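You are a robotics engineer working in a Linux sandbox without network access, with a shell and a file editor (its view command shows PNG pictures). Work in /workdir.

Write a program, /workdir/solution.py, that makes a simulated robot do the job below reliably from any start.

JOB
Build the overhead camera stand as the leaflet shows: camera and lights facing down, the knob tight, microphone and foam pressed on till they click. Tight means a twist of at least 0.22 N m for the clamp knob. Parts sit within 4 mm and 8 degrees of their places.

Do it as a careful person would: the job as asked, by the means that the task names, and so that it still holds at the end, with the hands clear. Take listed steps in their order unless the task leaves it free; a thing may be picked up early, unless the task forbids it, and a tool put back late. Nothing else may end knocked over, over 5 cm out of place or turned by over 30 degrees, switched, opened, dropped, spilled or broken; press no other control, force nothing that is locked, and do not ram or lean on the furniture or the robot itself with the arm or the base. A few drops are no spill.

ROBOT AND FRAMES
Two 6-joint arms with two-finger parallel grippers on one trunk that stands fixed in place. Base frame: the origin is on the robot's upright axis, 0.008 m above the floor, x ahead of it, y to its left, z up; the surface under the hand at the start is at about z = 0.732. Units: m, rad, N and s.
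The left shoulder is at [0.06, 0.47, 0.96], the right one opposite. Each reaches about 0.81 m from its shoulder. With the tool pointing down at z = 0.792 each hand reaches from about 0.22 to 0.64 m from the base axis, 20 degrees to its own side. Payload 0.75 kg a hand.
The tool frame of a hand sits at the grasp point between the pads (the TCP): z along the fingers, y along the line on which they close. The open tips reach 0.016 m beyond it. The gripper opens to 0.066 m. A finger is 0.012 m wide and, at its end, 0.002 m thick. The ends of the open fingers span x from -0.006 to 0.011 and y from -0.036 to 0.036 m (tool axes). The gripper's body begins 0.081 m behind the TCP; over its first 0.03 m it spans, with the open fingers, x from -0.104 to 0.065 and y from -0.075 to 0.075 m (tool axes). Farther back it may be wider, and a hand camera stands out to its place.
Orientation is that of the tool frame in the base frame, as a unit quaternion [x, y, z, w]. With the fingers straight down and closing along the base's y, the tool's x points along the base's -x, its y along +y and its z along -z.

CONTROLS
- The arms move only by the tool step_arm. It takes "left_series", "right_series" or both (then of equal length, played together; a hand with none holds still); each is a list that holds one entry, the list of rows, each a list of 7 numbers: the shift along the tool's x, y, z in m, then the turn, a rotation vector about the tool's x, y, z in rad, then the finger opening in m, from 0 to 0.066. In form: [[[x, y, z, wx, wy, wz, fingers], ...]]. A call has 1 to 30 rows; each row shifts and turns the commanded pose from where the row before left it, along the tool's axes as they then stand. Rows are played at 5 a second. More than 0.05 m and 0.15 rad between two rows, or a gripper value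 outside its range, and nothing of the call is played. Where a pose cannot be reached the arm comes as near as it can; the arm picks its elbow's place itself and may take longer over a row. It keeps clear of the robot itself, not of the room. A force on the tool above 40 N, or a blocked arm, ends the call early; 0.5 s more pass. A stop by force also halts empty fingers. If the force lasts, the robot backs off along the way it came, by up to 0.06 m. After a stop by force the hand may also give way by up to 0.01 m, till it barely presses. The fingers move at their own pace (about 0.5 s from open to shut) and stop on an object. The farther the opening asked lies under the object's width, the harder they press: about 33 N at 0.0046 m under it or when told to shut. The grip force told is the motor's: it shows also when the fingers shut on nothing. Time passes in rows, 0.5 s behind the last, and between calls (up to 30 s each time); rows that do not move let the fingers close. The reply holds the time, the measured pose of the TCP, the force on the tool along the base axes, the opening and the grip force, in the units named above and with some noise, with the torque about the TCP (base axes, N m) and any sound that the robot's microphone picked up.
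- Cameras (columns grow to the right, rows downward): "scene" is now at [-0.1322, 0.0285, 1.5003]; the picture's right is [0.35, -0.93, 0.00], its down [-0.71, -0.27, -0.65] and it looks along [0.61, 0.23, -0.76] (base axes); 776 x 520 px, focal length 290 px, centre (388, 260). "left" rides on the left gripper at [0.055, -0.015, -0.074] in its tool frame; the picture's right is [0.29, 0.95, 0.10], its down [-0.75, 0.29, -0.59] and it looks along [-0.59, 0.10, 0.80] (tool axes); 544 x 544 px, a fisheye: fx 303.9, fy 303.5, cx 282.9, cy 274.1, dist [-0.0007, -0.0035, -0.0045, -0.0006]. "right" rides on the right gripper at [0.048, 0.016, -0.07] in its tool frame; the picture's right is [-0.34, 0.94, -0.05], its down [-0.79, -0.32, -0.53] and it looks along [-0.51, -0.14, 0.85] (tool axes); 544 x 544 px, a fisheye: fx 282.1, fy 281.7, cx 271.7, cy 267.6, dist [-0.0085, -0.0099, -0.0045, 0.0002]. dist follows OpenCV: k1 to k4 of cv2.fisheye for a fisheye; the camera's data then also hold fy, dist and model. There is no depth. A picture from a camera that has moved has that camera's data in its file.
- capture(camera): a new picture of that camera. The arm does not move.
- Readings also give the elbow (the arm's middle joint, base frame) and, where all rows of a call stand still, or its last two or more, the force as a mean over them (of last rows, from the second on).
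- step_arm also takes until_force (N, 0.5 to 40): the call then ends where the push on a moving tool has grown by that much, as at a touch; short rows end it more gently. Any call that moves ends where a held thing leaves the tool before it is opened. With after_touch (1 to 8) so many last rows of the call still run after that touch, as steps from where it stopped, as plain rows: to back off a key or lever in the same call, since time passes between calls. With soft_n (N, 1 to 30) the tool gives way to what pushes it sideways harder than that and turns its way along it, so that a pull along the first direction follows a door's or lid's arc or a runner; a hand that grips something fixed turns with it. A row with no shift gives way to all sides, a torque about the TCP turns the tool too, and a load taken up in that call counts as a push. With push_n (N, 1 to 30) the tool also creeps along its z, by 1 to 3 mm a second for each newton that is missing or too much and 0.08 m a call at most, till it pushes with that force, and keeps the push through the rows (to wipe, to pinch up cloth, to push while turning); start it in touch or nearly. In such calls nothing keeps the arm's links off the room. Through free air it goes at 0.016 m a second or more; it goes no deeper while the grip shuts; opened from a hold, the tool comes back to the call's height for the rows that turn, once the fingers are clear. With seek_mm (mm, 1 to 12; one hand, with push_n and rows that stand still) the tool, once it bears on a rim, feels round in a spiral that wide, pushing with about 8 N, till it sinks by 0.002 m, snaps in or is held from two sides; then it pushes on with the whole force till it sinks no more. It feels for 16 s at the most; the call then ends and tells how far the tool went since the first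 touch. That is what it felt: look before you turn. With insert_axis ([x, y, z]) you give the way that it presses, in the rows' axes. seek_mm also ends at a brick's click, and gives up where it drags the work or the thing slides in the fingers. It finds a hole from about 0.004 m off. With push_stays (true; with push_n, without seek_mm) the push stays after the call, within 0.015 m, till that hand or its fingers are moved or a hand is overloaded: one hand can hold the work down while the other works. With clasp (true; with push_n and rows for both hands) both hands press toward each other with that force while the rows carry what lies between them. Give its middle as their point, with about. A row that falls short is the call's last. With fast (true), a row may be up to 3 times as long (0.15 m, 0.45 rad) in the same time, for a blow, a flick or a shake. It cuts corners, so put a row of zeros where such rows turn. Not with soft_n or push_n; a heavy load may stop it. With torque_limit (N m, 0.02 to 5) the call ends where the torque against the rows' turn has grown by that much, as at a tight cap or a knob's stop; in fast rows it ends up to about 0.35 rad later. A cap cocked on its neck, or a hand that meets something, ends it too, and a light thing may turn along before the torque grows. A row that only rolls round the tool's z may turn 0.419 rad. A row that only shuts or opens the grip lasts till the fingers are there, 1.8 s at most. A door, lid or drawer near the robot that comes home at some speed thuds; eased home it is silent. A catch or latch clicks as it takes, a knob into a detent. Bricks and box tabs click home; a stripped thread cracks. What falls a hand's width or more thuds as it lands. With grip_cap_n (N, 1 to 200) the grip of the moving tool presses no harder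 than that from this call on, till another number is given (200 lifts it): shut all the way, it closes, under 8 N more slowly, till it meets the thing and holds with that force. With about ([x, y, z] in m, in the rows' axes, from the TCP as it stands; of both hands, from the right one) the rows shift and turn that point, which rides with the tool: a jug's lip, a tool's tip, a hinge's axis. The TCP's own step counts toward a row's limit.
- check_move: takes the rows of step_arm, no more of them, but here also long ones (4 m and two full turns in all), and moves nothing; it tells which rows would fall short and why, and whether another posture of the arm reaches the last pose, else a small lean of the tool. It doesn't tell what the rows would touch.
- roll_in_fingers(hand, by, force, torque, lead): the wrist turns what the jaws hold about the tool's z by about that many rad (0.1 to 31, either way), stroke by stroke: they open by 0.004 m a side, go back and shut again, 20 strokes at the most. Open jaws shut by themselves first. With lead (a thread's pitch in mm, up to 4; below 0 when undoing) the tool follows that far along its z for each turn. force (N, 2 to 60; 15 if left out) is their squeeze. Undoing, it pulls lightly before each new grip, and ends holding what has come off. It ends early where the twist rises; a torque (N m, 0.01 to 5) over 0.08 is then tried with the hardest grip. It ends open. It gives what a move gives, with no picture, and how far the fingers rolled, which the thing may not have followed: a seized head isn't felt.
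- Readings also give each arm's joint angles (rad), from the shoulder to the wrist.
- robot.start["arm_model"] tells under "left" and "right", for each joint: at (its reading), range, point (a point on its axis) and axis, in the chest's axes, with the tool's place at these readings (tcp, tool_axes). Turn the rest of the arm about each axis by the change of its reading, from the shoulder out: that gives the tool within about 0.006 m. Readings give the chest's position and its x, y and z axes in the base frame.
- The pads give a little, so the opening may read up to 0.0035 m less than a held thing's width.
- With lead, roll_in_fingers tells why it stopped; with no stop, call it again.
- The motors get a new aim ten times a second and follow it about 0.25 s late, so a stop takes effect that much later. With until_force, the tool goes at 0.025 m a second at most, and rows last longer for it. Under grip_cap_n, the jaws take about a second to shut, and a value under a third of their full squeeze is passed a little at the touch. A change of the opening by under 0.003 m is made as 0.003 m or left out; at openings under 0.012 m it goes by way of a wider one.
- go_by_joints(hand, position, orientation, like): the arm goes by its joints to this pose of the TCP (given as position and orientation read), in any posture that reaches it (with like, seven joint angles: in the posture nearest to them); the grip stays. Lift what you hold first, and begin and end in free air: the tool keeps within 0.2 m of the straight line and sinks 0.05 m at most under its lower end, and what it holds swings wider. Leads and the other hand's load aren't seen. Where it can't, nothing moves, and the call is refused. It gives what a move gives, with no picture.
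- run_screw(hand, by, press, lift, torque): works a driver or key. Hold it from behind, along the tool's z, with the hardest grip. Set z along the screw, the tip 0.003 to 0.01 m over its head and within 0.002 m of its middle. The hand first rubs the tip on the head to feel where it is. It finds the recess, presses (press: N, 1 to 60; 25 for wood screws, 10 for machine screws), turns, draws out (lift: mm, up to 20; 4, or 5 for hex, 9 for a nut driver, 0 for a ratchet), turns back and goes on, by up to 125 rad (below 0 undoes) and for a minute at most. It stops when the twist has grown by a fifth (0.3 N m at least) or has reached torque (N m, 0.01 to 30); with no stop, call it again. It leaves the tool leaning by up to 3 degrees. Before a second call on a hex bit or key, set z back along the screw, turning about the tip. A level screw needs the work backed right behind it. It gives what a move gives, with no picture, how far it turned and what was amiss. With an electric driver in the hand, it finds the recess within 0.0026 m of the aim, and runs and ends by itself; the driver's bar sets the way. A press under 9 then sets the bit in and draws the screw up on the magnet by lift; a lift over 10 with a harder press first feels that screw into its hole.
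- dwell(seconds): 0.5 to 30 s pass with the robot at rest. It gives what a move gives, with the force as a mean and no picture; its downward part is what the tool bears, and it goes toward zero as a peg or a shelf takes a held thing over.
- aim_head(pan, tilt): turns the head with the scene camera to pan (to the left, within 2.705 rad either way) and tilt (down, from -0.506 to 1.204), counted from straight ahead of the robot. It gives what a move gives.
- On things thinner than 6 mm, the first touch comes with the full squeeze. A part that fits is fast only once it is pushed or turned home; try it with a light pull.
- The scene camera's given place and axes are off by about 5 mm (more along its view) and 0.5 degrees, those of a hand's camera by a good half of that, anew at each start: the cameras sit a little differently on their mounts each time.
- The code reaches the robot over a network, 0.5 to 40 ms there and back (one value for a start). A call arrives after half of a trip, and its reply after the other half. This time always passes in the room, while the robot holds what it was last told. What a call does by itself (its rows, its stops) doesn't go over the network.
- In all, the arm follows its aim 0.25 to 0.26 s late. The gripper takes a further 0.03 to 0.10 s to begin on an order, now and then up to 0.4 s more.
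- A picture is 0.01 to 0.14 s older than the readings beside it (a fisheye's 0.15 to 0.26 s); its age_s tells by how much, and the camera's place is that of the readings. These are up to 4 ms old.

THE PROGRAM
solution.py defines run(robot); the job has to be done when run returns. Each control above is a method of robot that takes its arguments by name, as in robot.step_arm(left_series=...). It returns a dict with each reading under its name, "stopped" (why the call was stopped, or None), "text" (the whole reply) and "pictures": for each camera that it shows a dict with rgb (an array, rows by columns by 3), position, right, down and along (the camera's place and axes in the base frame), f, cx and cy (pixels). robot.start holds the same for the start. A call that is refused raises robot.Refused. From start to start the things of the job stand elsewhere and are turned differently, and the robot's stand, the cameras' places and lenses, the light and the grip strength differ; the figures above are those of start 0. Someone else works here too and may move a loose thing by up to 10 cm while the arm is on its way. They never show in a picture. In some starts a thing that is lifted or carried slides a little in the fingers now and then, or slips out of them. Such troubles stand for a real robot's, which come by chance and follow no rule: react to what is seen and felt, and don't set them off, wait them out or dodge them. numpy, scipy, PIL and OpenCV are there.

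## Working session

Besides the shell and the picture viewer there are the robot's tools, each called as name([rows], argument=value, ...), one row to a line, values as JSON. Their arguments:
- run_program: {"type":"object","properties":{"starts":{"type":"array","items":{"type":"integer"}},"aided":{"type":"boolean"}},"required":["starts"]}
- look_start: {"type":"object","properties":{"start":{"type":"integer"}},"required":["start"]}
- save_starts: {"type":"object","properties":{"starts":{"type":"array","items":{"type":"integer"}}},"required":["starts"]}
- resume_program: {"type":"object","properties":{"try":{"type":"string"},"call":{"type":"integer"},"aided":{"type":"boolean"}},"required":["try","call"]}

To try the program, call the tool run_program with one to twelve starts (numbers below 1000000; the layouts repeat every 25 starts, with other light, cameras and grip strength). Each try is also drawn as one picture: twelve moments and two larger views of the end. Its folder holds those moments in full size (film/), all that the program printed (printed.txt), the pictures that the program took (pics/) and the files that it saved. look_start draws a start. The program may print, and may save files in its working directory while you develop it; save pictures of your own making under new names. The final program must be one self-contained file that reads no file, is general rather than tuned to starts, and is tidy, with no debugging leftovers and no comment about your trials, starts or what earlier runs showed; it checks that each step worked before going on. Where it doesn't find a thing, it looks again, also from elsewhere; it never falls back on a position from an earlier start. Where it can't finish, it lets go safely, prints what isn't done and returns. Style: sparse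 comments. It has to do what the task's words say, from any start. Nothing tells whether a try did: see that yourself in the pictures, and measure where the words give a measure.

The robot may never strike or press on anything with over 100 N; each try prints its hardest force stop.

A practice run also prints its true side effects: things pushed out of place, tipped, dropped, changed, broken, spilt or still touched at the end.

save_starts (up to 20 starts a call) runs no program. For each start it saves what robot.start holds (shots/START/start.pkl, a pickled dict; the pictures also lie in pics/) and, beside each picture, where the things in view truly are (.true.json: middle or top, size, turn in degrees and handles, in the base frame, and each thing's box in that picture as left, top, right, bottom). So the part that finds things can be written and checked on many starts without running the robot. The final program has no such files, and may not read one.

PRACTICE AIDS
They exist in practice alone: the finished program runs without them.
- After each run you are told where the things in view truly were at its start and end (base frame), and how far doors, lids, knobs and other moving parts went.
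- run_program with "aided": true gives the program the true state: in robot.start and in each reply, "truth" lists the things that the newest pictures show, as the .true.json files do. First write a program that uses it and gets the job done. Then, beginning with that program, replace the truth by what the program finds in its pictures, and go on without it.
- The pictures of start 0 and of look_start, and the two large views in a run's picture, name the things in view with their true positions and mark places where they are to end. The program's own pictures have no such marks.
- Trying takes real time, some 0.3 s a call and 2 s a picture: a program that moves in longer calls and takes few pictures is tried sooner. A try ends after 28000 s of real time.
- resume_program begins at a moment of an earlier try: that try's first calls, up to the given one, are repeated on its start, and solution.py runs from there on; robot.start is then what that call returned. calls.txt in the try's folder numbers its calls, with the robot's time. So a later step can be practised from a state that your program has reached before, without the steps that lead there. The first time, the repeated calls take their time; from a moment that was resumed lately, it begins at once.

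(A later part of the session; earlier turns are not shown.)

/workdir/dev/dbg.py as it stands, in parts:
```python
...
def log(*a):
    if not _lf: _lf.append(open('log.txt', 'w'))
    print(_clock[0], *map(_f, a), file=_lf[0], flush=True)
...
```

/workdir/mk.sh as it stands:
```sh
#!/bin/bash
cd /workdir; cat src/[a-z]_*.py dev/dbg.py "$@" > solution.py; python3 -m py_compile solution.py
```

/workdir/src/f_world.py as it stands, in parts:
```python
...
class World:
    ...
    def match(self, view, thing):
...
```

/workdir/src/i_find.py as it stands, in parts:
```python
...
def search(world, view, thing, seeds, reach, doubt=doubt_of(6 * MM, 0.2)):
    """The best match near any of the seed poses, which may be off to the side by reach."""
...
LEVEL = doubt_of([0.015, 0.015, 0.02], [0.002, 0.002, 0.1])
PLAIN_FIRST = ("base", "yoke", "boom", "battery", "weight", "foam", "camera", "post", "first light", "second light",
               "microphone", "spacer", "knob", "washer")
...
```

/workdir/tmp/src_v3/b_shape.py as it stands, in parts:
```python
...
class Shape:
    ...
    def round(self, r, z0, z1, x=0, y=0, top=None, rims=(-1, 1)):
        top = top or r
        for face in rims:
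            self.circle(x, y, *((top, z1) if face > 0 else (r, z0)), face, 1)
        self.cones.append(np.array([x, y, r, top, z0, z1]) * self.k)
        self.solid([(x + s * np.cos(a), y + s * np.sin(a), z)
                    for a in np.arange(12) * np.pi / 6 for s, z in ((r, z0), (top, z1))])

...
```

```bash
                if not thing.known:
                    self.recognise(view, thing, visited[-1], 0.06, least=0.62)
        return all(thing.known for thing in wanted)

''')
ed('i_find.py','''        self.world = World(robot, self.arms, list(self.things.values()))
''','''        self.parts = [self.things[name] for name in PLAIN_FIRST]
        self.world = World(robot, self.arms, list(self.things.values()))
''')
E
python3 tmp/p.py
cat > src/j_build.py <<'E'


# ---------------------------------------------------------------- handling parts

class Handler(Scout):
    """Plans the grasps for a part, picks it up, keeps an eye on it and puts it down."""

    def carrier(self, thing):
        return self.things[thing.kind.seat[0]]

    def seat(self, thing):
        return self.carrier(thing).pose @ pose(p=np.array(thing.kind.seat[1:]) * self.world.scale * MM)

    def misfit(self, thing):
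        """How far a part is beside its seat, above it and turned against it."""
        D = inv(self.seat(thing)) @ thing.pose @ thing.twins
        turns = norm(rotvec(D[:, :3, :3]), axis=1) if thing.kind.keyed else angle(D[:, :3, 2], Z)
        D = D[turns.argmin()]
        return norm(D[:2, 3]), D[2, 3], turns.min()

    def engaged(self, thing):
        """How far the part has to rise to be clear of its seat."""
        aside, above, _ = self.misfit(thing)
        return max(0, thing.kind.heights[0] * self.world.scale - above) if aside < 0.015 and above > -0.01 else 0

    def goals(self, thing):
        rise, _, drop = thing.kind.heights * self.world.scale
        return [Place(thing, self.seat(thing) @ S, rise, drop) for S in spins(24)[:4 if thing.kind.sides == 6 else 1]]

    def stops(self, thing, rests):
        """Free places on the base and the board where a part can be put down and gripped anew."""
        space, places = Space(self.world, None, [thing], alone=True), []
        on_base = np.array([(x, y, 12) for x in (-60, 0, 60) for y in (-75, -120)]) * self.world.scale * MM
        on_board = [(x, y, 0) for x in np.arange(-0.3, 0.31, 0.02) for y in np.linspace(-0.115, 0.115, 11)]
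        spots = np.vstack([apply(self.base.pose, on_base), apply(self.board.pose, on_board)])
        spots = spots[space.clearance(spots[:, None] + 0.025 * Z, 0) > 0.022]
        costs = (4 * norm(spots[:, :2] - [0.38, 0], axis=1) - 12 * space.clearance(spots[:, None] + 0.06 * Z, 0)
                 - 8 * space.clearance(spots[:, None] + 0.15 * Z, 0) + 1.5)
        corners = load_balls(thing, np.eye(4))[:, :3]
        for R in rests:
            count = 1 if abs(R[2, 2]) > 0.99 and not thing.kind.sides else 9
            for T in thing.around(np.zeros(3), spins(count)[:, :3, :3] @ R):
                T = moved(T, spots - apply(T, thing.shape.points)[:, 2].min() * Z)
                outline = apply(T, corners[::1 + len(corners) // 60])
                outline[..., 2] = spots[:, 2:] + 0.012
                open_costs = np.where(space.clearance(outline, 0) > 0.0105, costs, np.inf)
                for _ in range(4 if count > 1 else 16):
                    i = open_costs.argmin()
                    if np.isfinite(open_costs[i]):
                        places.append(Place(thing, T[i], cost=costs[i]))
                    open_costs[norm(spots - spots[i], axis=1) < (0.12 if count > 1 else 0.055)] = np.inf
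        return places

    def plan(self, thing):
        """The stances that bring a part from where it is to its seat, if there are any."""
        def uprightness(R):
            return (R @ thing.twins[:, :3, :3])[:, 2, 2].max()

        rests, stops = sorted(thing.rests, key=lambda R: -round(uprightness(R), 1)), []
        rests = rests[:1] + [R for R in rests[1:] if uprightness(R) > -0.5 and uprightness(thing.pose[:3, :3]) < 0.8]
        for rough, enough in ((False, 14), (False, 30), (True, np.inf)):
            planner = Planner(self.world, thing, self.goals(thing), stops, self.engaged(thing), rough)
            if planner.solve() < enough:
                break
            stops = stops or self.stops(thing, rests)
        log("plan", thing.name, [(s.arm.name, s.T[:3, 3], "lean %.0f" % (angle((s.T @ s.grasp.T)[:3, 2], -Z) / DEG), "w %.0f" % (s.grasp.width / MM), round(float(s.cost), 1)) for s in planner.stances])
        return planner.stances

    def examine(self, thing):
        """Makes sure from close by how a loose part lies, and looks for it again if it is gone."""
        for elevation in (60, 45, 75, 50):
            if not self.find([thing]):
                break
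            view = self.look(thing.middle, 0.14 + 0.7 * thing.shape.radius, elevation=elevation * DEG)
            self.scan(view, thing)
            if self.recognise(view, thing, thing.middle, 0.025, [thing.pose]):
                return True
            self.world.forget(thing)
            self.scan(view)
        return False

    def approach(self, stance, T):
        self.park(self.other(stance.arm))
        self.go(stance.arm, stance.arm.joints(T, stance.q))

    def pick(self, thing, stance):
        world, arm, grasp = self.world, stance.arm, stance.grasp

        def aim(back):
            return thing.pose @ thing.twins[stance.twin] @ grasp.T @ pose(p=-back * Z)

        thing.tried.append(grasp.T)
        arm.set_fingers(stance.opening)
        self.approach(stance, aim(2.2 * stance.hover))
        seen = []
        for back in (stance.hover, 0):
            world.loosen(thing, doubt_of(1.5 * MM, 0.015))
            seen.append(self.track(world.capture(arm), thing))
            if seen[-1] is False and not any(seen):
                raise Trouble(f"the {thing.name} isn't where it was")
            arm.glide(aim(back))
        arm.settle(aim(0), PINCH, 0.7 * MM, MM, 0.015, 4)
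        log_arm(arm, "at part", arm.error(aim(0), PINCH) * 1000)
        arm.set_fingers(0)
        log_arm(arm, "closed", grasp.width * 1000)
        if not (0.3 if thing.name == "foam" or not grasp.firm else 0.78) * grasp.width < arm.width < grasp.width + 3 * MM:
            raise Trouble(f"the fingers didn't close well on the {thing.name}")
        thing.trail.append(np.r_[thing.middle[:2], world.table_height + 0.02])
        world.put(thing, thing.pose, doubt_of(1.5 * MM, 0.03), arm)
        arm.grasp = grasp
        self.lift(thing, stance.hover)
        self.check_hold(thing)
        log("   in hand vs plan", gap(inv(thing.twins[stance.twin] @ grasp.T), thing.local) * 1000)

    def lift(self, thing, height):
        arm, engaged = thing.parent, self.engaged(thing)
        arm.glide(moved(arm.pose, (engaged + height) * (self.seat(thing)[:3, 2] if engaged else Z)), free=not engaged)

    def check_hold(self, thing):
        """Sights a part in the fingers, where it may have slid or turned, and returns the view."""
        world, arm = self.world, thing.parent
        if arm.width < 2 * MM:
            raise Trouble(f"the {thing.name} slipped out")
        view = world.capture(arm)
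        world.loosen(thing, doubt_of(0.6 * MM, 0.015), apply(inv(thing.local), PINCH))
        swings = np.r_[0, np.linspace(-1.6, 1.6, 16)]
        self.track(view, thing, [turned(thing.pose, rot(a * arm.pose[:3, 1]), arm.pinch) for a in swings])
        return view

    def lower(self, thing, aim, goal, stride, force=5):
        """Lowers a held part step by step, and tells whether it got down to the goal before it bore on something."""
        arm, wanted = thing.parent, np.inf
        while (height := -arm.error(aim(0), thing.local[:3, 3])[2]) > goal:
            if height > wanted and (arm.force[2] > force or height - wanted > (1.5 + force) * MM):
                return False
            wanted = wanted - 2.5 * MM if height > wanted + 3 * MM else min(wanted - 2 * MM, max(height - stride, goal - MM))
            arm.glide(aim(wanted), 0.03, free=False)
            log_arm(arm, "h %.1f" % (wanted / MM), arm.error(aim(wanted), thing.local[:3, 3]) * 1000)
        return True

    def release(self, thing, stance, T, parent=None):
        arm = stance.arm
        arm.relax()
        self.world.put(thing, T, doubt_of(1.5 * MM, 0.025), parent)
        arm.set_fingers(stance.opening)
        arm.glide(arm.pose @ pose(p=-2.2 * stance.hover * Z))

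    def set_down(self, thing, stance):
        def aim(height):
            return moved(stance.T, height * Z) @ inv(thing.local)

        self.approach(stance, aim(stance.hover))
        self.scan(self.check_hold(thing))
        self.keep_to(stance, aim(stance.hover))
        self.lower(thing, aim, -1.5 * MM, 8 * MM, 3.5)
        self.release(thing, stance, thing.pose)

    def keep_to(self, stance, T):
        """Goes to an aim that was corrected by sight, unless it has changed too much for the plan to hold."""
        error = stance.arm.error(T, PINCH)
        if norm(error[:3]) > 0.03 or norm(error[3:]) > 0.15:
            raise Trouble(f"the {stance.arm.held.name} or its place has shifted")
        stance.arm.glide(T)

    def put_aside(self, thing):
        """Puts a held part down wherever it can be done."""
        thing.parent.grasp.firm = True
        for rests in (thing.rests, [(DOWN @ thing.local)[:3, :3]]):
            planner = Planner(self.world, thing, self.stops(thing, rests))
            if planner.solve() < np.inf:
                return self.set_down(thing, planner.stances[0])
        raise Trouble(f"there is no room to put the {thing.name} down")

    def recover(self):
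        """Brings the hands into free air after a mishap, and finds out what they still hold."""
        for arm in self.arms:
            thing, arm.intent = arm.held, []
            with contextlib.suppress(Trouble):
                arm.resync()
                if thing and arm.width > 2 * MM:
                    if self.engaged(thing) or Space(self.world, arm).around_arm(arm.q) < 8 * MM:
                        self.lift(thing, 0.012)
                    self.check_hold(thing)
                    continue
                if thing:
                    self.world.forget(thing)
                if not arm.opening:
                    arm.set_fingers(arm.width + 0.01)
                    arm.glide(arm.pose @ pose(p=-0.025 * Z))


# ---------------------------------------------------------------- building

STEPS = [["post"], ["yoke"], ["spacer"], ["boom"], ["washer"], ["knob"],
         ["battery", "first light", "second light", "weight", "camera"], ["microphone"], ["foam"]]
PROBES = np.vstack([np.zeros((3, 3)), 0.7 * spins(6)[[0, 2, 4, 1, 3, 5], :3, 0], 1.4 * spins(12)[1::2, :3, 0]]) * MM
THREAD = 1.25 * MM / (2 * np.pi)
TIGHT = 0.4


class Builder(Handler):
    def __init__(self, robot):
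        super().__init__(robot)
        self.knob, self.done, self.clicked = self.things["knob"], [], []

    def stand(self):
        return [thing for thing in self.world.things if thing.known and thing.rides_on(self.base)]

    def unsettle(self):
        """Allows for what a touch may have done to the stand."""
        self.world.loosen(self.base, doubt_of([MM, MM, 0], [0, 0, 0.008]))
        for thing in self.stand()[1:]:
            self.world.loosen(thing, doubt_of(0.15 * MM, [0.003, 0.003, 0.012]), np.zeros(3))

    def sight_stand(self, view, leave_out=None):
        return any([self.track(view, thing) for thing in self.stand() if thing is not leave_out])

    def find_stand(self):
        for distance in (0.26, 0.36):
            view = self.look(self.base.middle, distance, elevation=45 * DEG)
            if self.recognise(view, self.base, self.base.middle, 0.11, [self.base.pose], 0.5):
                return

    def seated(self, thing):
        aside, above, askew = self.misfit(thing)
        log("  misfit", thing.name, "%.1f %.1f %.1f" % (aside / MM, above / MM, askew / DEG))
        return aside < 3 * MM and -4 * MM < above < (10 if thing is self.knob else 2.6) * MM and askew < 6.5 * DEG

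    def inspect(self, thing, cameras=()):
        """Looks at a part from two sides, and tells whether it sits in its place."""
        def views():
            yield from map(self.world.capture, cameras)
            for arm, elevation in zip(self.arms * 2, (35, 35, 65, 65)):
                with contextlib.suppress(Trouble):
                    yield self.look(thing.middle, 0.14 + 0.5 * thing.shape.radius, [arm], elevation=elevation * DEG)

        heights, seen = np.arange(0, thing.kind.heights[0] + 0.01, 0.012), 0
        for view in views():
            self.unsettle()
            self.sight_stand(view, thing)
            seen += bool(self.track(view, thing, [thing.pose, *moved(self.seat(thing), heights[:, None] * Z)]))
            if seen == 2:
                break
        if not seen:
            self.world.forget(thing)
        return seen and self.seated(thing)

    def insert(self, thing, stance):
        """Sights a held part over its seat with both hands' cameras, feels it in, lets go and checks it."""
        world, arm, cameras = self.world, stance.arm, [stance.arm]
        rise, mouth, drop = thing.kind.heights * world.scale
        spin, aside = inv(self.seat(thing)) @ stance.place.T, np.zeros(3)
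        world.put(thing, thing.pose @ inv(thing.twins[stance.twin]), doubt_of(MM, 0.02), arm)

        def aim(height):
            return self.seat(thing) @ pose(p=aside + height * Z) @ spin @ inv(thing.local)

        def sight():
            self.unsettle()
            if not any([self.sight_stand(world.capture(c) if c is not arm else self.check_hold(thing)) for c in cameras]):
                self.find_stand()
                raise Trouble("the stand isn't where it was")

        self.approach(stance, aim(rise + stance.hover))
        sight()
        self.keep_to(stance, aim(rise + 8 * MM))
        arm.intent = [arm.joints(T, arm.q) for T in (aim(rise / 2), aim(0), aim(0) @ pose(p=-0.045 * Z))]
        with contextlib.suppress(Trouble):
            self.position(self.other(arm), apply(self.seat(thing), mouth * Z), 0.13, elevation=25 * DEG)
            cameras.append(self.other(arm))
        arm.intent, arm.sounds = [], ""
        for level in sorted({rise, mouth}, reverse=True):
            for aside[:] in PROBES:
                arm.glide(aim(level + 4 * MM))
                sight()
                if len(cameras) > 1:
                    self.track(world.newest, thing)
                self.keep_to(stance, aim(level + 2.5 * MM))
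                arm.settle(aim(level + 2 * MM), thing.local[:3, 3], (0.35 if level == mouth else 1) * MM, 1.5 * MM, 0.01)
                log_arm(arm, "over %.1f" % (level / MM), aside * 1000, arm.error(aim(level + 2 * MM), thing.local[:3, 3]) * 1000)
                if self.lower(thing, aim, level - 2.7 * MM, 4 * MM, 8 if thing.kind.clicks or thing is self.knob else 5):
                    self.sight_stand(self.check_hold(thing))
                    beside, above, askew = self.misfit(thing)
                    log("   entered %.1f %.1f %.1f" % (beside / MM, above / MM, askew / DEG))
                    if above < level - 2 * MM and beside < 3 * MM and askew < 6 * DEG:
                        break
                arm.glide(moved(arm.pose, 6 * MM * Z), free=False)
            else:
                raise Trouble(f"the {thing.name} doesn't go in")
        self.lower(thing, aim, drop - 1.5 * MM, 12 * MM)
        if thing.kind.clicks:
            self.press(thing)
        rest = self.misfit(thing)[1] if thing is self.knob else 0
        self.release(thing, stance, self.seat(thing) @ spin @ pose(p=rest * Z), self.carrier(thing))
        return self.inspect(thing, cameras)

    def press(self, thing):
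        """Presses a held part home, harder and harder till it clicks."""
        arm = thing.parent
        for force in range(6, 40, 4):
            if "snap" in arm.sounds or "click" in arm.sounds:
                self.clicked.append(thing)
                break
            if arm.force[2] < 31:
                arm.push(thing.middle, -force * self.seat(thing)[:3, 2])
                log_arm(arm, "press %d" % force, np.array(self.misfit(thing)) * 1000)

    def mount(self, thing):
        """Brings a part to its seat, and starts over from wherever a mishap leaves it."""
        reason = "it didn't stay in its place"
        for _ in range(12):
            log_checkpoint(self, thing.name)
            try:
                if thing.parent not in self.arms:
                    if not (thing.known and thing.parent) and not self.examine(thing):
                        reason = "it can't be found"
                        break
                    stances = self.plan(thing)
                    if not stances:
                        raise Trouble("no grasp brings it to its place")
                    self.pick(thing, stances[0])
                stances = self.plan(thing)
                if not stances:
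                    self.put_aside(thing)
                elif len(stances) > 1:
                    self.set_down(thing, stances[0])
                elif self.insert(thing, stances[0]) and (thing in self.clicked or not thing.kind.clicks):
                    return
            except Trouble as trouble:
                reason = str(trouble)
                log("TROUBLE", reason)
                self.recover()
                if thing.known and thing.rides_on(self.base) and self.inspect(thing) and not thing.kind.clicks:
                    return
        raise Trouble(f"the {thing.name} isn't mounted: {reason}")

    def plan_strokes(self):
        """The arm, grasp and headings with which the knob turns the farthest in one go."""
        best, centre = (0, None), pose(p=self.knob.pose[:3, 3])
        for arm, lean in itertools.product(self.arms, np.arange(-60, 61, 10) * DEG):
            grasp = pose(p=14 * MM * self.world.scale * Z) @ turn(1, lean) @ DOWN @ pose(p=-PINCH)
            yaws = np.arange(6.3, -6.3, -0.1)
            tools = centre @ turn(2, yaws) @ grasp
            q = arm.postures(moved(tools, 0.012 * Z))[:, 0]
            good = (strain(q) < 4) & (Space(self.world, arm, [self.knob], alone=True).around_hand(tools, WIDEST) > 3 * MM)
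            good[1:] &= abs(np.diff(q, axis=0)).max(1) < 0.25
            for run in np.split(np.arange(len(yaws)), np.flatnonzero(~good)):
                if len(run) > 5 and (worth := len(run) / (1 + 0.4 * strain(q[run[1:]]).mean() + abs(lean))) > best[0]:
                    best = worth, (arm, grasp, yaws[run[1:]], q[run[1:]])
        if not best[0]:
            raise Trouble("no hand can turn the knob")
        log("strokes", best[1][0].name, angle(best[1][1][:3, 2], -Z) / DEG, len(best[1][2]))
        return best[1]

    def stroke(self, arm, grasp, yaws, twists):
        """Grips the knob, turns it through the headings and tells whether it has come tight."""
        world, knob, post = self.world, self.knob, self.carrier(self.knob)

        def aim(yaw, height=0.0):
            return pose(swing(Z, post.pose[:3, 2]), knob.pose[:3, 3] + height * Z) @ turn(2, yaw) @ grasp

        view = world.capture(arm)
        self.unsettle()
        self.sight_stand(view, knob)
        if not self.track(view, knob, knob.pose @ spins(24)[:4]) or not self.seated(knob):
            raise Trouble("the knob isn't where it was")
        arm.glide(aim(yaws[0]))
        arm.settle(aim(yaws[0]), PINCH, 0.7 * MM, 1.5 * MM, 0.015, 3)
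        arm.set_fingers(0)
        log_arm(arm, "knob", arm.error(aim(yaws[0]), PINCH) * 1000)
        if not 0.024 < arm.width < 0.037:
            raise Trouble("the fingers didn't close well on the knob")
        at, rises = 0, [0]
        while at < len(yaws) - 1 and not (tight := rises[-1] > TIGHT or min(rises[-5:]) > 0.7 * TIGHT):
            at = min(at + (1 if rises[-1] > 0.15 else 4), len(yaws) - 1)
            arm.glide(aim(yaws[at], (yaws[at] - yaws[0]) * THREAD - 2 * MM), 0.06, free=False)
            twists.append((arm.torque + np.cross(arm.pose[:3, 3] - knob.middle, arm.force))[2])
            rises.append(twists[-1] - np.median(twists))
        log("   twists", np.median(twists), (np.array(rises) * 100).astype(int).tolist(), "F", arm.force * 1.0)
        arm.relax()
        arm.set_fingers(WIDEST)
        swept = yaws[at] - yaws[0]
        world.put(knob, knob.pose @ moved(turn(2, swept), swept * THREAD * Z), doubt_of(0.6 * MM, [0.01, 0.01, 0.1]), post)
        arm.glide(aim(yaws[at], 0.012))
        if not tight:
            arm.travel(arm.postures(aim(yaws[at::-1], 0.012))[::-1][::5][::-1, 0])
        return tight

    def tighten(self):
        reason, twists = "it keeps turning", [0.07] * 5
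        for _ in range(4):
            log_checkpoint(self, "tighten")
            try:
                arm, grasp, yaws, q = self.plan_strokes()
                self.park(self.other(arm))
                arm.set_fingers(WIDEST)
                self.go(arm, q[0])
                for _ in range(int(40 / np.ptp(yaws)) + 1):
                    if self.stroke(arm, grasp, yaws, twists):
                        if self.inspect(self.knob, [arm]) and self.misfit(self.knob)[1] < 3 * MM:
                            return
                        raise Trouble("it sticks before it is down")
            except Trouble as trouble:
                reason = str(trouble)
                log("TROUBLE", reason)
                self.recover()
                if not (self.knob.known and self.inspect(self.knob)):
                    self.mount(self.knob)
        raise Trouble(f"the knob isn't tight: {reason}")

    def build(self):
        for step in STEPS:
            for thing in [self.things[name] for name in step if name not in self.done]:
                self.find(self.parts)
                if not (thing.known and thing.rides_on(self.base) and self.seated(thing) and not thing.kind.clicks):
                    self.mount(thing)
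                if thing is self.knob:
                    self.tighten()
                self.done.append(thing.name)

    def withdraw(self):
        for arm in self.arms * 2:
            try:
                if arm.held:
                    self.put_aside(arm.held)
                self.park(arm)
            except Trouble:
                self.recover()


def run(robot):
    builder = Builder(robot)
    try:
        builder.prepare()
        builder.build()
    except Trouble as trouble:
        print(f"Stopped: {trouble}.")
    builder.withdraw()
    left = [name for step in STEPS for name in step if name not in builder.done]
    print("Not done: " + ", ".join(left) + "." if left else "The stand is built.")
E
sed -i 's/^import functools/import contextlib\nimport functools/' src/a_geom.py
cat > tmp/p.py <<'E'
exec(open('/workdir/dev/ed.py').read())
between('i_find.py','    def look(','    def track','''    def position(self, arm, point, distance, **how):
        """Brings a hand's camera to where it sees a point."""
        q = next(Space(self.world, arm).lookouts(point, distance, **how), None)
        if q is None:
            raise Trouble(f"the {arm.name} hand can't look there")
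        self.go(arm, q)

    def look(self, point, distance, arms=None, **how):
        """A picture of a point by the nearest hand that can see it."""
        for arm in arms or sorted(self.arms, key=lambda arm: (bool(arm.held), -arm.side * point[1])):
            with contextlib.suppress(Trouble):
                if not self.other(arm).held:
                    self.park(self.other(arm))
                self.position(arm, point, distance, **how)
                return self.world.capture(arm)
        raise Trouble("no hand can look there")

''')
ed('i_find.py','''        arm.travel(Space(self.world, arm).route(q), 0.8 if arm.held else 1)
''','''        space = Space(self.world, arm)
        arm.travel(space.route(q), 0.8 if arm.held else 1)
        if spread and not arm.held and arm.opening < WIDEST and space.around_hand(arm.pose, WIDEST) > 4 * MM:
            arm.set_fingers(WIDEST)
''','def go(self, arm, q):','def go(self, arm, q, spread=True):')
ed('j_build.py','self.go(stance.arm, stance.arm.joints(T, stance.q))','self.go(stance.arm, stance.arm.joints(T, stance.q), spread=False)',
'''            self.unsettle()
            if not any([self.sight_stand(world.capture(c) if c is not arm else self.check_hold(thing)) for c in cameras]):
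                self.find_stand()
''','''            self.unsettle()
            seen = self.sight_stand(self.check_hold(thing))
            for view in map(world.capture, cameras[1:]):
                seen |= self.sight_stand(view)
                self.track(view, thing)
            if not seen:
                self.find_stand()
''','''                if len(cameras) > 1:
                    self.track(world.newest, thing)
''','')
E
python3 tmp/p.py
cat > dev/main.py <<'E'
_run = run
def run(robot):
    r = Recorder(robot)
    if robot.start['time_s'] > 1:
        import json
        b = restore(json.load(open('/workdir/tmp/resume.json'))['ck'], r)
        b.prepare = lambda: None
        class Again:
            def __new__(c, robot): globals()['Builder'] = type(b); return b
        _ck = log_checkpoint
        def prepare(): del b.prepare
        b.prepare = prepare; globals()['Builder'] = Again
    _run(r); log('===== END t %.0f cpu %.0f' % (_clock[1], time.process_time()))
E
./mk.sh dev/main.py; python3 - <<'E'
exec(open('/workdir/dev/ed.py').read())
ed('dev/plan25.py',"try: P=b.plan(th);","try:\n                P=b.plan(th)\n                if not P: raise Trouble\n                ")
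E
bash dev/p25.sh
```

```text
0 yaw -92 [0.41 0.09] pos l15:0,l15:1,r37:4,r52:3 | cam r16:0,r16:0,r7:0,r23:1 5s
1 yaw 146 [ 0.42 -0.02] pos l~31:2,l~31:1,l40:3,l50:3 | boo r8:0,r7:0,r15:1,r15:1 | bat r7:2,r7:0,r52:4,r52:7 | cam r7:0,r7:0,r40:2,r38:6 | mic r15:2,r90:11 16s
2 yaw -96 [0.49 0.04] pos l15:1,l15:0,r45:4,r45:2 | boo r30:2,r30:3,r45:3,r45:3 7s
3 yaw -105 [ 0.54 -0.05] pos r~40:4,r~40:2,r45:4,r45:2 | yok l30:2,l30:1,r38:3,r38:2 | spa l23:1,l23:1,r30:1,r30:2 | bat r38:6,r38:7 | fir l23:0,l23:2,r23:2,r23:1 12s
4 yaw -91 [0.49 0.03] pos l30:2,l30:1,l45:3,l45:2 | bat r30:1,r30:6 | mic r15:1,r75:7 4s
5 yaw -95 [0.55 0.02] pos l~33:4,l~33:1,r38:3,r52:3 | boo r23:1,r22:1,r52:3,r53:4 | bat r38:2,r38:6 | wei l23:1,l23:2,r52:4,r53:8 10s
6 yaw -86 [0.56 0.04] pos l~31:3,l~31:1,l37:3,l52:3 | yok l7:0,l7:0,l30:1,l30:2 | boo r7:0,r7:1,l45:4,l45:3 | bat r~38:2,r~38:2,r50:4,r50:7 | wei l52:4,l52:8 6s
7 yaw -149 [0.43 0.07] pos l15:1,l15:1,l45:4,l45:2 | bat r38:3,r38:6 6s
8 yaw -88 [0.49 0.14] pos l15:1,l15:0,l45:3,l45:2 | boo r15:1,r15:2,l15:2,l15:1 | bat r18:0,r18:1,l50:7,l50:7 | sec l3:1,l17:3,l54:5,l38:1 25s
9 yaw -96 [ 0.53 -0.01] pos r~33:3,r~33:2,r42:4,r48:2 | boo r0:1,r0:2,r45:3,r45:2 | wei l7:0,l7:1,r45:3,r45:7 15s
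10 yaw -175 [ 0.44 -0.08] pos r~27:3,r~27:1,l38:3,l53:3 | yok l23:2,l23:1,r7:0,r8:1 | bat r38:2,r38:7 | wei l52:3,l53:8 | mic r9:0,r83:7 8s
11 yaw -97 [ 0.46 -0.02] foa r0:7,r90:11 14s
12 yaw -94 [0.44 0.11] pos l0:2,l90:9 | boo r0:0,r0:0,r45:3,r45:3 | cam r16:1,r16:0,r14:0,r30:1 8s
13 yaw -97 [ 0.43 -0.03] yok l8:1,l7:0,r15:0,r15:1 | fir l42:2,l52:3,l23:0,l23:2 37s
14 yaw -82 [0.48 0.09] pos l15:0,l15:0,l45:3,l45:2 | boo r15:0,r15:0,l30:3,l30:1 | bat r52:6,r52:4 7s
15 yaw -97 [0.45 0.07] pos l0:0,l90:9 | cam r16:0,r16:0,r14:2,r30:2 6s
16 yaw -79 [0.46 0.08] pos l23:1,l22:1,l45:4,l45:2 5s
17 yaw -95 [0.52 0.06] pos l~27:3,l~27:1,l45:4,l45:2 | boo r30:1,r30:2,l38:2,l38:2 | mic r8:1,r82:8 7s
18 yaw -86 [0.5  0.16] pos l8:1,l8:0,l38:3,l52:3 | boo r15:0,r15:0,l0:0,l0:1 | bat r27:2,r27:2,l50:5,l50:9 | mic r17:2,r82:9 8s
19 yaw -98 [ 0.53 -0.02] pos r~33:4,r~33:2,r45:4,r45:2 | yok l15:0,l15:0,r30:1,r30:1 | boo r23:1,r22:1,r38:2,r38:2 | bat r45:7,r45:8 | fir l15:0,l15:1,r30:3,r30:1 | mic r17:2,r82:8 13s
20 yaw -94 [ 0.55 -0.03] pos r~33:3,r~33:2,r45:3,r45:2 | yok l7:1,l7:0,r45:3,r45:3 | spa l60:6,l60:5 | fir l23:1,l23:2,r23:2,r22:1 | wei l23:1,l23:1,r52:3,r52:6 13s
21 yaw -89 [0.44 0.09] pos l15:1,l15:1,r45:4,r45:2 | WEIGHT goal 84/84 41/52 start 5/68 0/56 | cam r40:4,r40:2,r14:1,r30:1 50s
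22 yaw -1 [0.46 0.16] pos l23:2,l22:1,r22:2,r68:6 | boo r7:0,r7:1,l7:1,l7:0 | bat r0:0,r0:0,l38:4,l38:6 | cam l34:7,l30:2 | mic r1:1,r0:1,r38:2,r52:4 12s
23 yaw -94 [0.45 0.01] KNOB goal 80/80 75/75 start 0/33 0/0 | foa r34:5,r40:5,r45:3,r45:2 18s
24 yaw 78 [ 0.35 -0.07] yok l22:1,l23:1,l30:1,l30:2 | bat r45:2,r45:5,l45:3,l45:5 | sec l22:1,l22:1,r38:3,r37:1 16s
```

```bash
cd /workdir && sed -i 's/PLAIN_FIRST = ("base", /PLAIN_FIRST = (/' src/i_find.py && ./mk.sh dev/main.py
```

```text
(no output)
```

run_program(starts=[12,0])

```text
start 12: the program ran to its end; ended at 1802 s after 1156 calls; force stops 0; side effects: none; picture: runs/019_start12/film.png
truly, at the start (base frame, m): stand base middle [0.38, 0.112, 0.778], turned -94.0 degrees; post middle [0.526, 0.078, 0.755], turned -54.0 degrees; lamp yoke middle [0.499, 0.38, 0.763], turned 77.0 degrees; spacer block middle [0.406, 0.254, 0.752], turned 73.0 degrees; boom middle [0.332, -0.238, 0.767], turned -8.0 degrees; washer middle [0.389, 0.326, 0.754], turned -106.0 degrees; counterweight middle [0.324, 0.327, 0.754], turned -37.0 degrees; camera middle [0.559, -0.12, 0.76], turned 71.0 degrees; puck light middle [0.253, 0.44, 0.755], turned -141.0 degrees; puck light middle [0.351, 0.457, 0.759], turned 137.0 degrees; spare battery middle [0.425, -0.073, 0.754], turned 103.0 degrees; clamp knob middle [0.366, 0.392, 0.755], turned 63.0 degrees; microphone middle [0.501, -0.125, 0.754], turned -123.0 degrees; foam windshield middle [0.457, -0.348, 0.75], turned -148.0 degrees; painting t-shirt middle [0.554, -0.705, 0.764], its own corners (two of the hem, then the upper outer ends) [[0.572, -0.712, 0.739], [0.535, -0.655, 0.739], [0.512, -0.619, 0.743], [0.623, -0.775, 0.739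]], the middle of its top edge [0.549, -0.59, 0.739], 24% lying open
truly, at the end (base frame, m): stand base middle [0.38, 0.113, 0.778], turned -94.0 degrees; post middle [0.439, 0.108, 0.865], turned -94.0 degrees; lamp yoke middle [0.398, 0.111, 0.912], turned -94.0 degrees; spacer block middle [0.438, 0.108, 0.93], turned 175.0 degrees; boom middle [0.412, 0.11, 0.952], turned -95.0 degrees; washer middle [0.438, 0.108, 0.959], turned 65.0 degrees; counterweight middle [0.492, 0.103, 0.954], turned 63.0 degrees; camera middle [0.342, 0.116, 0.952], turned -95.0 degrees; puck light middle [0.372, 0.19, 0.913], turned -105.0 degrees; puck light middle [0.36, 0.036, 0.913], turned -155.0 degrees; spare battery middle [0.435, 0.049, 0.768], turned -93.0 degrees; clamp knob middle [0.438, 0.108, 0.97], turned -69.0 degrees; microphone middle [0.392, 0.112, 0.963], turned -70.0 degrees; foam windshield middle [0.392, 0.112, 0.982], turned 65.0 degrees
The stand is built.

start 0: the program ran to its end; ended at 1492 s after 1038 calls; force stops 0; side effects: none; picture: runs/019_start0/film.png
truly, at the start (base frame, m): stand base middle [0.346, 0.091, 0.772], turned -92.0 degrees; post middle [0.531, 0.058, 0.75], turned -45.0 degrees; lamp yoke middle [0.506, 0.28, 0.756], turned -124.0 degrees; spacer block middle [0.634, 0.101, 0.739], turned -54.0 degrees; boom middle [0.399, -0.083, 0.762], turned -93.0 degrees; washer middle [0.42, 0.317, 0.748], turned -105.0 degrees; counterweight middle [0.424, 0.431, 0.749], turned -122.0 degrees; camera middle [0.561, -0.136, 0.754], turned -13.0 degrees; puck light middle [0.334, 0.382, 0.753], turned -172.0 degrees; puck light middle [0.319, 0.441, 0.753], turned 180.0 degrees; spare battery middle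 [0.446, -0.198, 0.749], turned -25.0 degrees; clamp knob middle [0.28, 0.228, 0.742], turned 5.0 degrees; microphone middle [0.306, -0.243, 0.749], turned 2.0 degrees; foam windshield middle [0.567, -0.221, 0.752], turned 4.0 degrees; painting t-shirt middle [0.501, -0.675, 0.758], its own corners (two of the hem, then the upper outer ends) [[0.518, -0.684, 0.733], [0.486, -0.624, 0.733], [0.466, -0.587, 0.737], [0.564, -0.751, 0.733]], the middle of its top edge [0.505, -0.56, 0.733], 24% lying open
truly, at the end (base frame, m): stand base middle [0.345, 0.092, 0.772], turned -92.0 degrees; post middle [0.404, 0.09, 0.86], turned -92.0 degrees; lamp yoke middle [0.362, 0.091, 0.908], turned -92.0 degrees; spacer block middle [0.402, 0.089, 0.926], turned -92.0 degrees; boom middle [0.376, 0.091, 0.948], turned -92.0 degrees; washer middle [0.402, 0.089, 0.956], turned 173.0 degrees; counterweight middle [0.456, 0.088, 0.951], turned 65.0 degrees; camera middle [0.305, 0.094, 0.947], turned -92.0 degrees; puck light middle [0.327, 0.014, 0.908], turned 64.0 degrees; puck light middle [0.332, 0.17, 0.908], turned 88.0 degrees; spare battery middle [0.405, 0.029, 0.763], turned -91.0 degrees; clamp knob middle [0.401, 0.09, 0.967], turned -70.0 degrees; microphone middle [0.355, 0.092, 0.959], turned -81.0 degrees; foam windshield middle [0.354, 0.092, 0.978], turned 128.0 degrees
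The stand is built.
```

View /workdir/runs/019_start12/film.png

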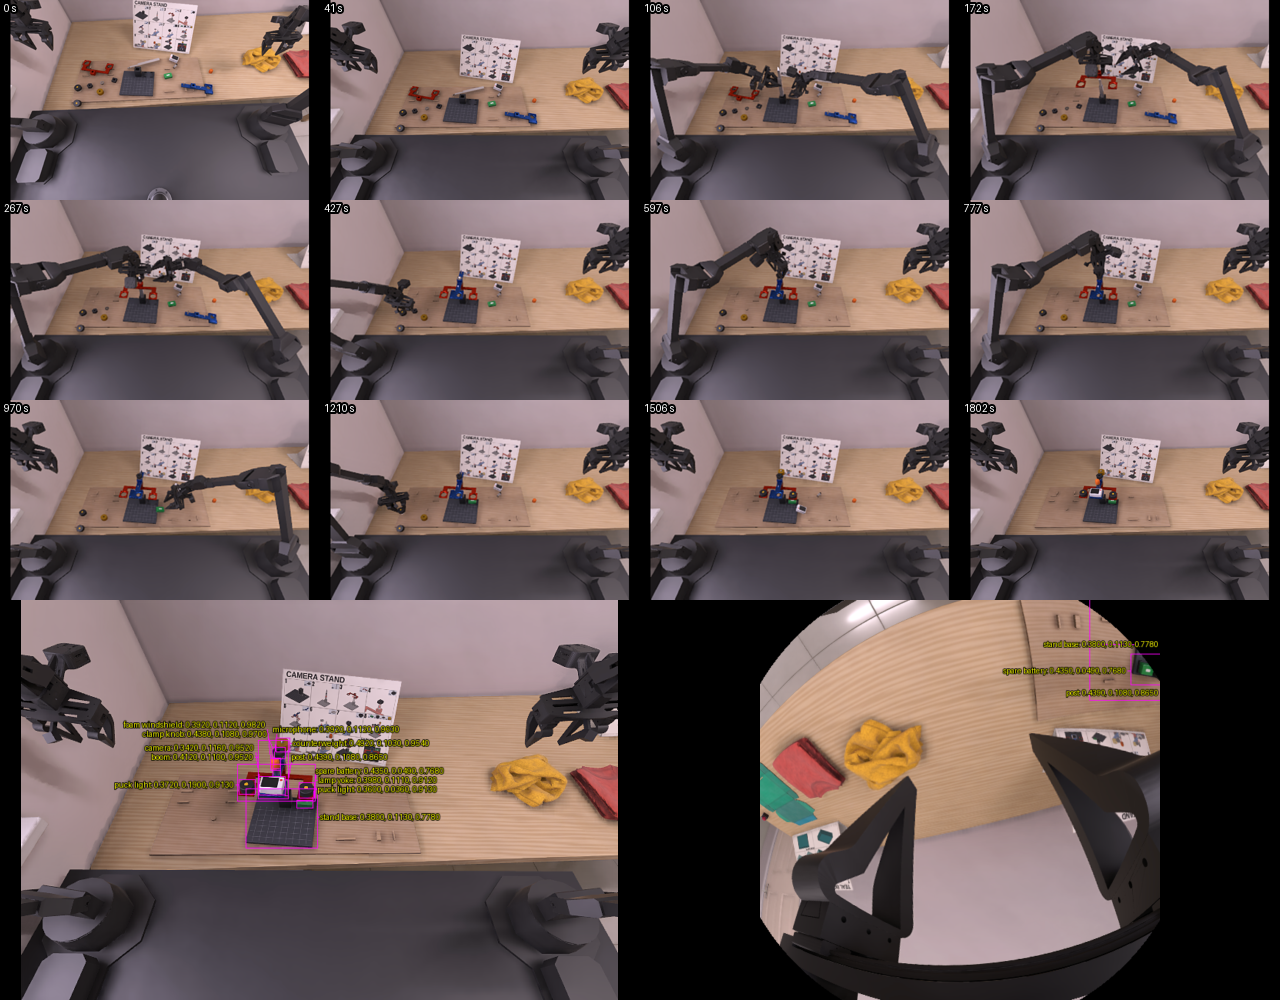

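```bash
cd /workdir; cat > dev/sum.py <<'E'
import sys,glob,re
for d in sorted(sum((glob.glob('/workdir/runs/'+a) for a in sys.argv[1:]),[])):
    out=[];cur=None
    for l in open(d+'/log.txt'):
        w=l.split()
        if len(w)<2: continue
        if w[1]=='=====': out.append([w[2][:4]+'@'+w[0],0,[]]);end=l
        elif not out: 
            if w[1] in('TROUBLE','EVENT','FORCE','REFUSED'): print(l[:100])
        elif len(w)>2 and w[2]=='over': out[-1][1]+=1
        elif w[1] in('TROUBLE','EVENT','FORCE','REFUSED'):
            x=' '.join(w[:1]+w[2:])[:70].replace(' None','')
            if w[1]=='FORCE': x='F%.0f'%sum(float(v.strip('[]'))**2 for v in w[3:6])**.5
            out[-1][2].append(x)
        elif w[1]=='twists': out[-1][1]+=1;tw=max(map(int,re.search(r'\((.*)\)',l)[1].split()));out[-1][2]=[x for x in out[-1][2] if not x.startswith('tw')]+['tw%d'%tw]
    print(d.split('/')[-1],' '.join(a+('x%d'%n if n else '')+('['+'; '.join(e)+']' if e else '') for a,n,e in out),' '.join(end.split()[-4:]) if out else '')
E
python3 dev/sum.py '019*'; cat runs/019_start12/printed.txt; tail -3 runs/019_start12/calls.txt; du -sh runs/019*; df -h . | tail -1
```

```text
The stand is built.
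1154 1800.1 s step_arm
1155 1800.8 s go_by_joints
1156 1802.0 s step_arm
142M	runs/019_start0
135M	runs/019_start12
/dev/vda        252G  3.3G   78G   5% /Traceback (most recent call last):
  File "/workdir/dev/sum.py", line 13, in <module>
    if w[1]=='FORCE': x='F%.0f'%sum(float(v.strip('[]'))**2 for v in w[3:6])**.5
                                ~~~^^^^^^^^^^^^^^^^^^^^^^^^^^^^^^^^^^^^^^^^^
  File "/workdir/dev/sum.py", line 13, in <genexpr>
    if w[1]=='FORCE': x='F%.0f'%sum(float(v.strip('[]'))**2 for v in w[3:6])**.5
                                    ~~~~~^^^^^^^^^^^^^^^
ValueError: could not convert string to float: '(10'
```

```bash
cd /workdir && sed -i "s/v.strip('\[\]')/v.strip('[]()')/" dev/sum.py; python3 dev/sum.py '019*'; grep -v "see " runs/019_start12/log.txt | grep "misfit\|twists\|strokes\|press\|entered" | grep -v "misfit knob" | cut -c1-150; grep "twists\|press" runs/019_start0/log.txt | tail -12 | cut -c1-150
```

```text
019_start0 post@61x2 yoke@125x2 spac@179[204 the spacer or its place has shifted] spac@207[212 the spacer or its place has shifted] spac@216x2 boom@246x2 wash@303x1 knob@355x2 tigh@408x6[tw46] batt@570 batt@596 batt@625 batt@652 batt@676x3 firs@750x1 seco@803x1 weig@840x1 came@883x1 micr@929[F19; F18; F23; F24; F21; 946 the fingers didn't close well on the microphone; F22] micr@950x1[984 snap] foam@989x1[1027 snap] END@1038 t 1492 cpu 119
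019_start12 post@49x1 yoke@96x2 spac@152x2 boom@198x2 wash@248[258 the washer isn't where it was] wash@260x1 knob@308x1 tigh@356x7[tw2] tigh@544x1[tw44] batt@567 batt@592 batt@625 batt@654 batt@682x1 firs@730x1 seco@770x1 seco@814x1 weig@856x1 came@903 came@930[937 no free way for the left arm] came@939[945 no free way for the left arm] came@947[953 no free way for the left arm] came@955 came@979x2 micr@1040x2[1100 snap] foam@1105x1[1146 snap] END@1156 t 1802 cpu 233
85    entered 0.3 49.6 0.3
96   misfit post 0.7 -0.3 0.3
128    entered 0.7 66.2 0.2
141    entered 0.7 51.5 0.4
152   misfit yoke 0.6 0.7 1.4
184    entered 0.8 45.9 1.0
191    entered 0.9 29.3 0.9
198   misfit spacer 0.6 0.8 0.5
227    entered 0.7 31.6 0.3
240    entered 0.3 15.8 0.3
248   misfit boom 0.6 0.9 1.5
301    entered 0.8 10.2 0.2
308   misfit washer 0.3 0.8 1.6
350    entered 0.6 8.2 0.3
356 strokes left 0 60
383    twists 0.07194 (0 4 0 5 -1 5 0 2 4 0 1 3 1 -3 0 0) F [5.1 -5.2 4.6]
408    twists 0.07185 (0 2 0 0 3 0 0 0 0 -4 -3 2 2 0 2 -1) F [-2.6 2.1 0.7]
434    twists 0.07396 (0 0 2 1 1 3 0 3 -1 0 -3 0 0 3 0 2) F [1.4 -2.1 7.8]
459    twists 0.08024 (0 0 2 3 6 3 1 2 0 0 1 -4 1 0 -2 0) F [2.7 -2.1 2.9]
487    twists 0.08099 (0 -2 5 0 0 0 -1 -2 1 3 0 0 0 1 1 0) F [2.2 -3.9 11.7]
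512    twists 0.08174 (0 0 0 1 0 1 -1 -2 -1 1 0 1 2 -2 0 -5) F [-2.4 1.8 1.5]
537    twists 0.08256 (0 0 -2 0 0 0 1 2 -3 -2 1 2 2 2 0 -1) F [-1.9 1.1 6.2]
544 strokes left 0 60
560    twists 0.08284 (0 -1 0 2 0 20 35 38 44) F [0.1 -0.6 5.0]
723    entered 0.2 1.5 1.1
730   misfit battery 0.9 1.0 2.0
764    entered 0.2 4.5 0.5
770   misfit first light 2.0 0.5 2.3
806    entered 0.2 4.8 0.4
814   misfit second light 3.1 -1.4 1.8
850    entered 1.1 4.4 0.4
856   misfit second light 0.7 -1.0 1.8
894    entered 0.5 18.9 0.3
903   misfit weight 0.4 -0.3 0.1
1018    entered 0.4 5.9 1.0
1033    entered 1.5 4.3 1.3
1040   misfit camera 0.3 1.3 0.3
1096    entered 0.9 3.7 0.2
1099    r press 6 [1.2 1.8 15.6] F [-2.2 -2.8 10.3] w 15.8 
1100    r press 10 [0.4 0.4 15.1] F [-4.0 -3.8 14.3] w 15.9 snap
1105   misfit microphone 0.1 0.1 0.9
1145    entered 0.7 9.6 0.5
1151   misfit foam 0.6 -0.5 0.2
434    twists 0.07508 (0 3 0 4 3 0 3 -1 0 3 3 4 6 1 -2 -1) F [2.0 -0.9 5.5]
462    twists 0.08772 (0 -2 0 3 1 1 1 0 0 1 -3 -2 3 -2 0 -1) F [2.4 -2.6 7.5]
488    twists 0.08896 (0 0 0 0 1 0 0 0 0 2 2 3 3 2 -3 -1) F [-1.5 0.8 1.5]
516    twists 0.08904 (0 2 0 0 1 -1 0 0 -4 -2 -3 0 6 1 -3 -2) F [2.2 -2.9 0.5]
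544    twists 0.08896 (0 1 -2 -1 4 0 -2 -4 -1 0 0 -2 3 0 6 -2) F [-3.0 4.3 4.2]
563    twists 0.09114 (0 2 0 2 2 0 5 29 35 46) F [2.1 -0.6 4.4]
982    r press 6 [2.2 0.0 15.1] F [2.5 4.4 11.1] w 16.1 
983    r press 10 [1.1 0.8 12.1] F [-1.2 -0.5 13.7] w 16.1 
984    r press 14 [0.7 -0.1 12.8] F [1.8 5.3 15.6] w 16.1 snap
```

```bash
cd /workdir && cat > dev/sc.py <<'E'
import sys,glob,re,collections,numpy as np
S=collections.defaultdict(list)
for d in sorted(sum((glob.glob('/workdir/runs/'+a) for a in sys.argv[1:]),[])):
    for l in open(d+'/log.txt'):
        m=re.match(r'(\d+) +see (\d+) (\w) ([a-z ]+?) (track|rival) (ok|BAD) ([\d.]+) n(\d+) s(\d+)',l)
        if m: S[m[4],m[5]].append((m[6]=='ok',float(m[7]),int(m[8]),int(m[9])))
for k,v in sorted(S.items()):
    v=np.array(v);print(*k,len(v),'ok %.2f'%v[:,0].mean(),np.percentile(v[:,1],[5,25,50,90]).round(2),'sur',np.percentile(v[v[:,0]>0,3],[50,90]).round() if v[:,0].any() else '')
E
python3 dev/sc.py '019*'; cut -d' ' -f4 runs/019_start12/calls.txt | sort | uniq -c
```

```text
base track 275 ok 0.97 [0.47 0.63 0.72 0.82] sur [1. 4.]
battery rival 9 ok 0.67 [0.62 0.66 0.71 0.86] sur [0. 0.]
battery track 108 ok 0.96 [0.43 0.57 0.68 0.84] sur [1. 4.]
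board track 64 ok 0.28 [0.14 0.27 0.36 0.49] sur [2. 5.]
boom rival 13 ok 0.00 [0.57 0.59 0.61 0.62] sur 
boom track 168 ok 0.98 [0.53 0.59 0.64 0.76] sur [1. 4.]
camera rival 8 ok 0.12 [0.51 0.53 0.58 0.64] sur [0. 0.]
camera track 70 ok 0.96 [0.45 0.57 0.65 0.76] sur [2. 6.]
first light rival 10 ok 0.00 [0.48 0.55 0.63 0.66] sur 
first light track 82 ok 0.91 [0.32 0.55 0.64 0.81] sur [1. 5.]
foam rival 10 ok 0.00 [0.34 0.39 0.52 0.55] sur 
foam track 28 ok 0.82 [0.27 0.5  0.56 0.71] sur [1. 4.]
knob rival 1 ok 0.00 [0.63 0.63 0.63 0.63] sur 
knob track 115 ok 1.00 [0.6  0.74 0.79 0.89] sur [1. 2.]
microphone rival 10 ok 0.00 [0.44 0.47 0.56 0.62] sur 
microphone track 45 ok 0.87 [0.3  0.47 0.54 0.67] sur [1. 4.]
post rival 10 ok 0.00 [0.3  0.46 0.54 0.58] sur 
post track 155 ok 0.62 [0.28 0.4  0.49 0.82] sur [0. 2.]
second light rival 10 ok 0.20 [0.61 0.64 0.64 0.71] sur [0. 0.]
second light track 80 ok 0.94 [0.39 0.54 0.64 0.78] sur [1. 5.]
spacer rival 7 ok 0.29 [0.61 0.64 0.66 0.76] sur [0. 0.]
spacer track 138 ok 0.79 [0.39 0.66 0.74 0.94] sur [1. 3.]
washer rival 5 ok 0.00 [0.32 0.34 0.36 0.5 ] sur 
washer track 81 ok 0.47 [0.32 0.35 0.42 0.8 ] sur [0. 1.]
weight rival 1 ok 0.00 [0.66 0.66 0.66 0.66] sur 
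weight track 63 ok 1.00 [0.63 0.74 0.79 0.86] sur [0. 2.]
yoke rival 4 ok 0.00 [0.29 0.3  0.42 0.56] sur 
yoke track 212 ok 0.99 [0.57 0.68 0.72 0.83] sur [1. 4.]
      1 aim_head
    212 capture
    135 go_by_joints
    808 step_arm
```

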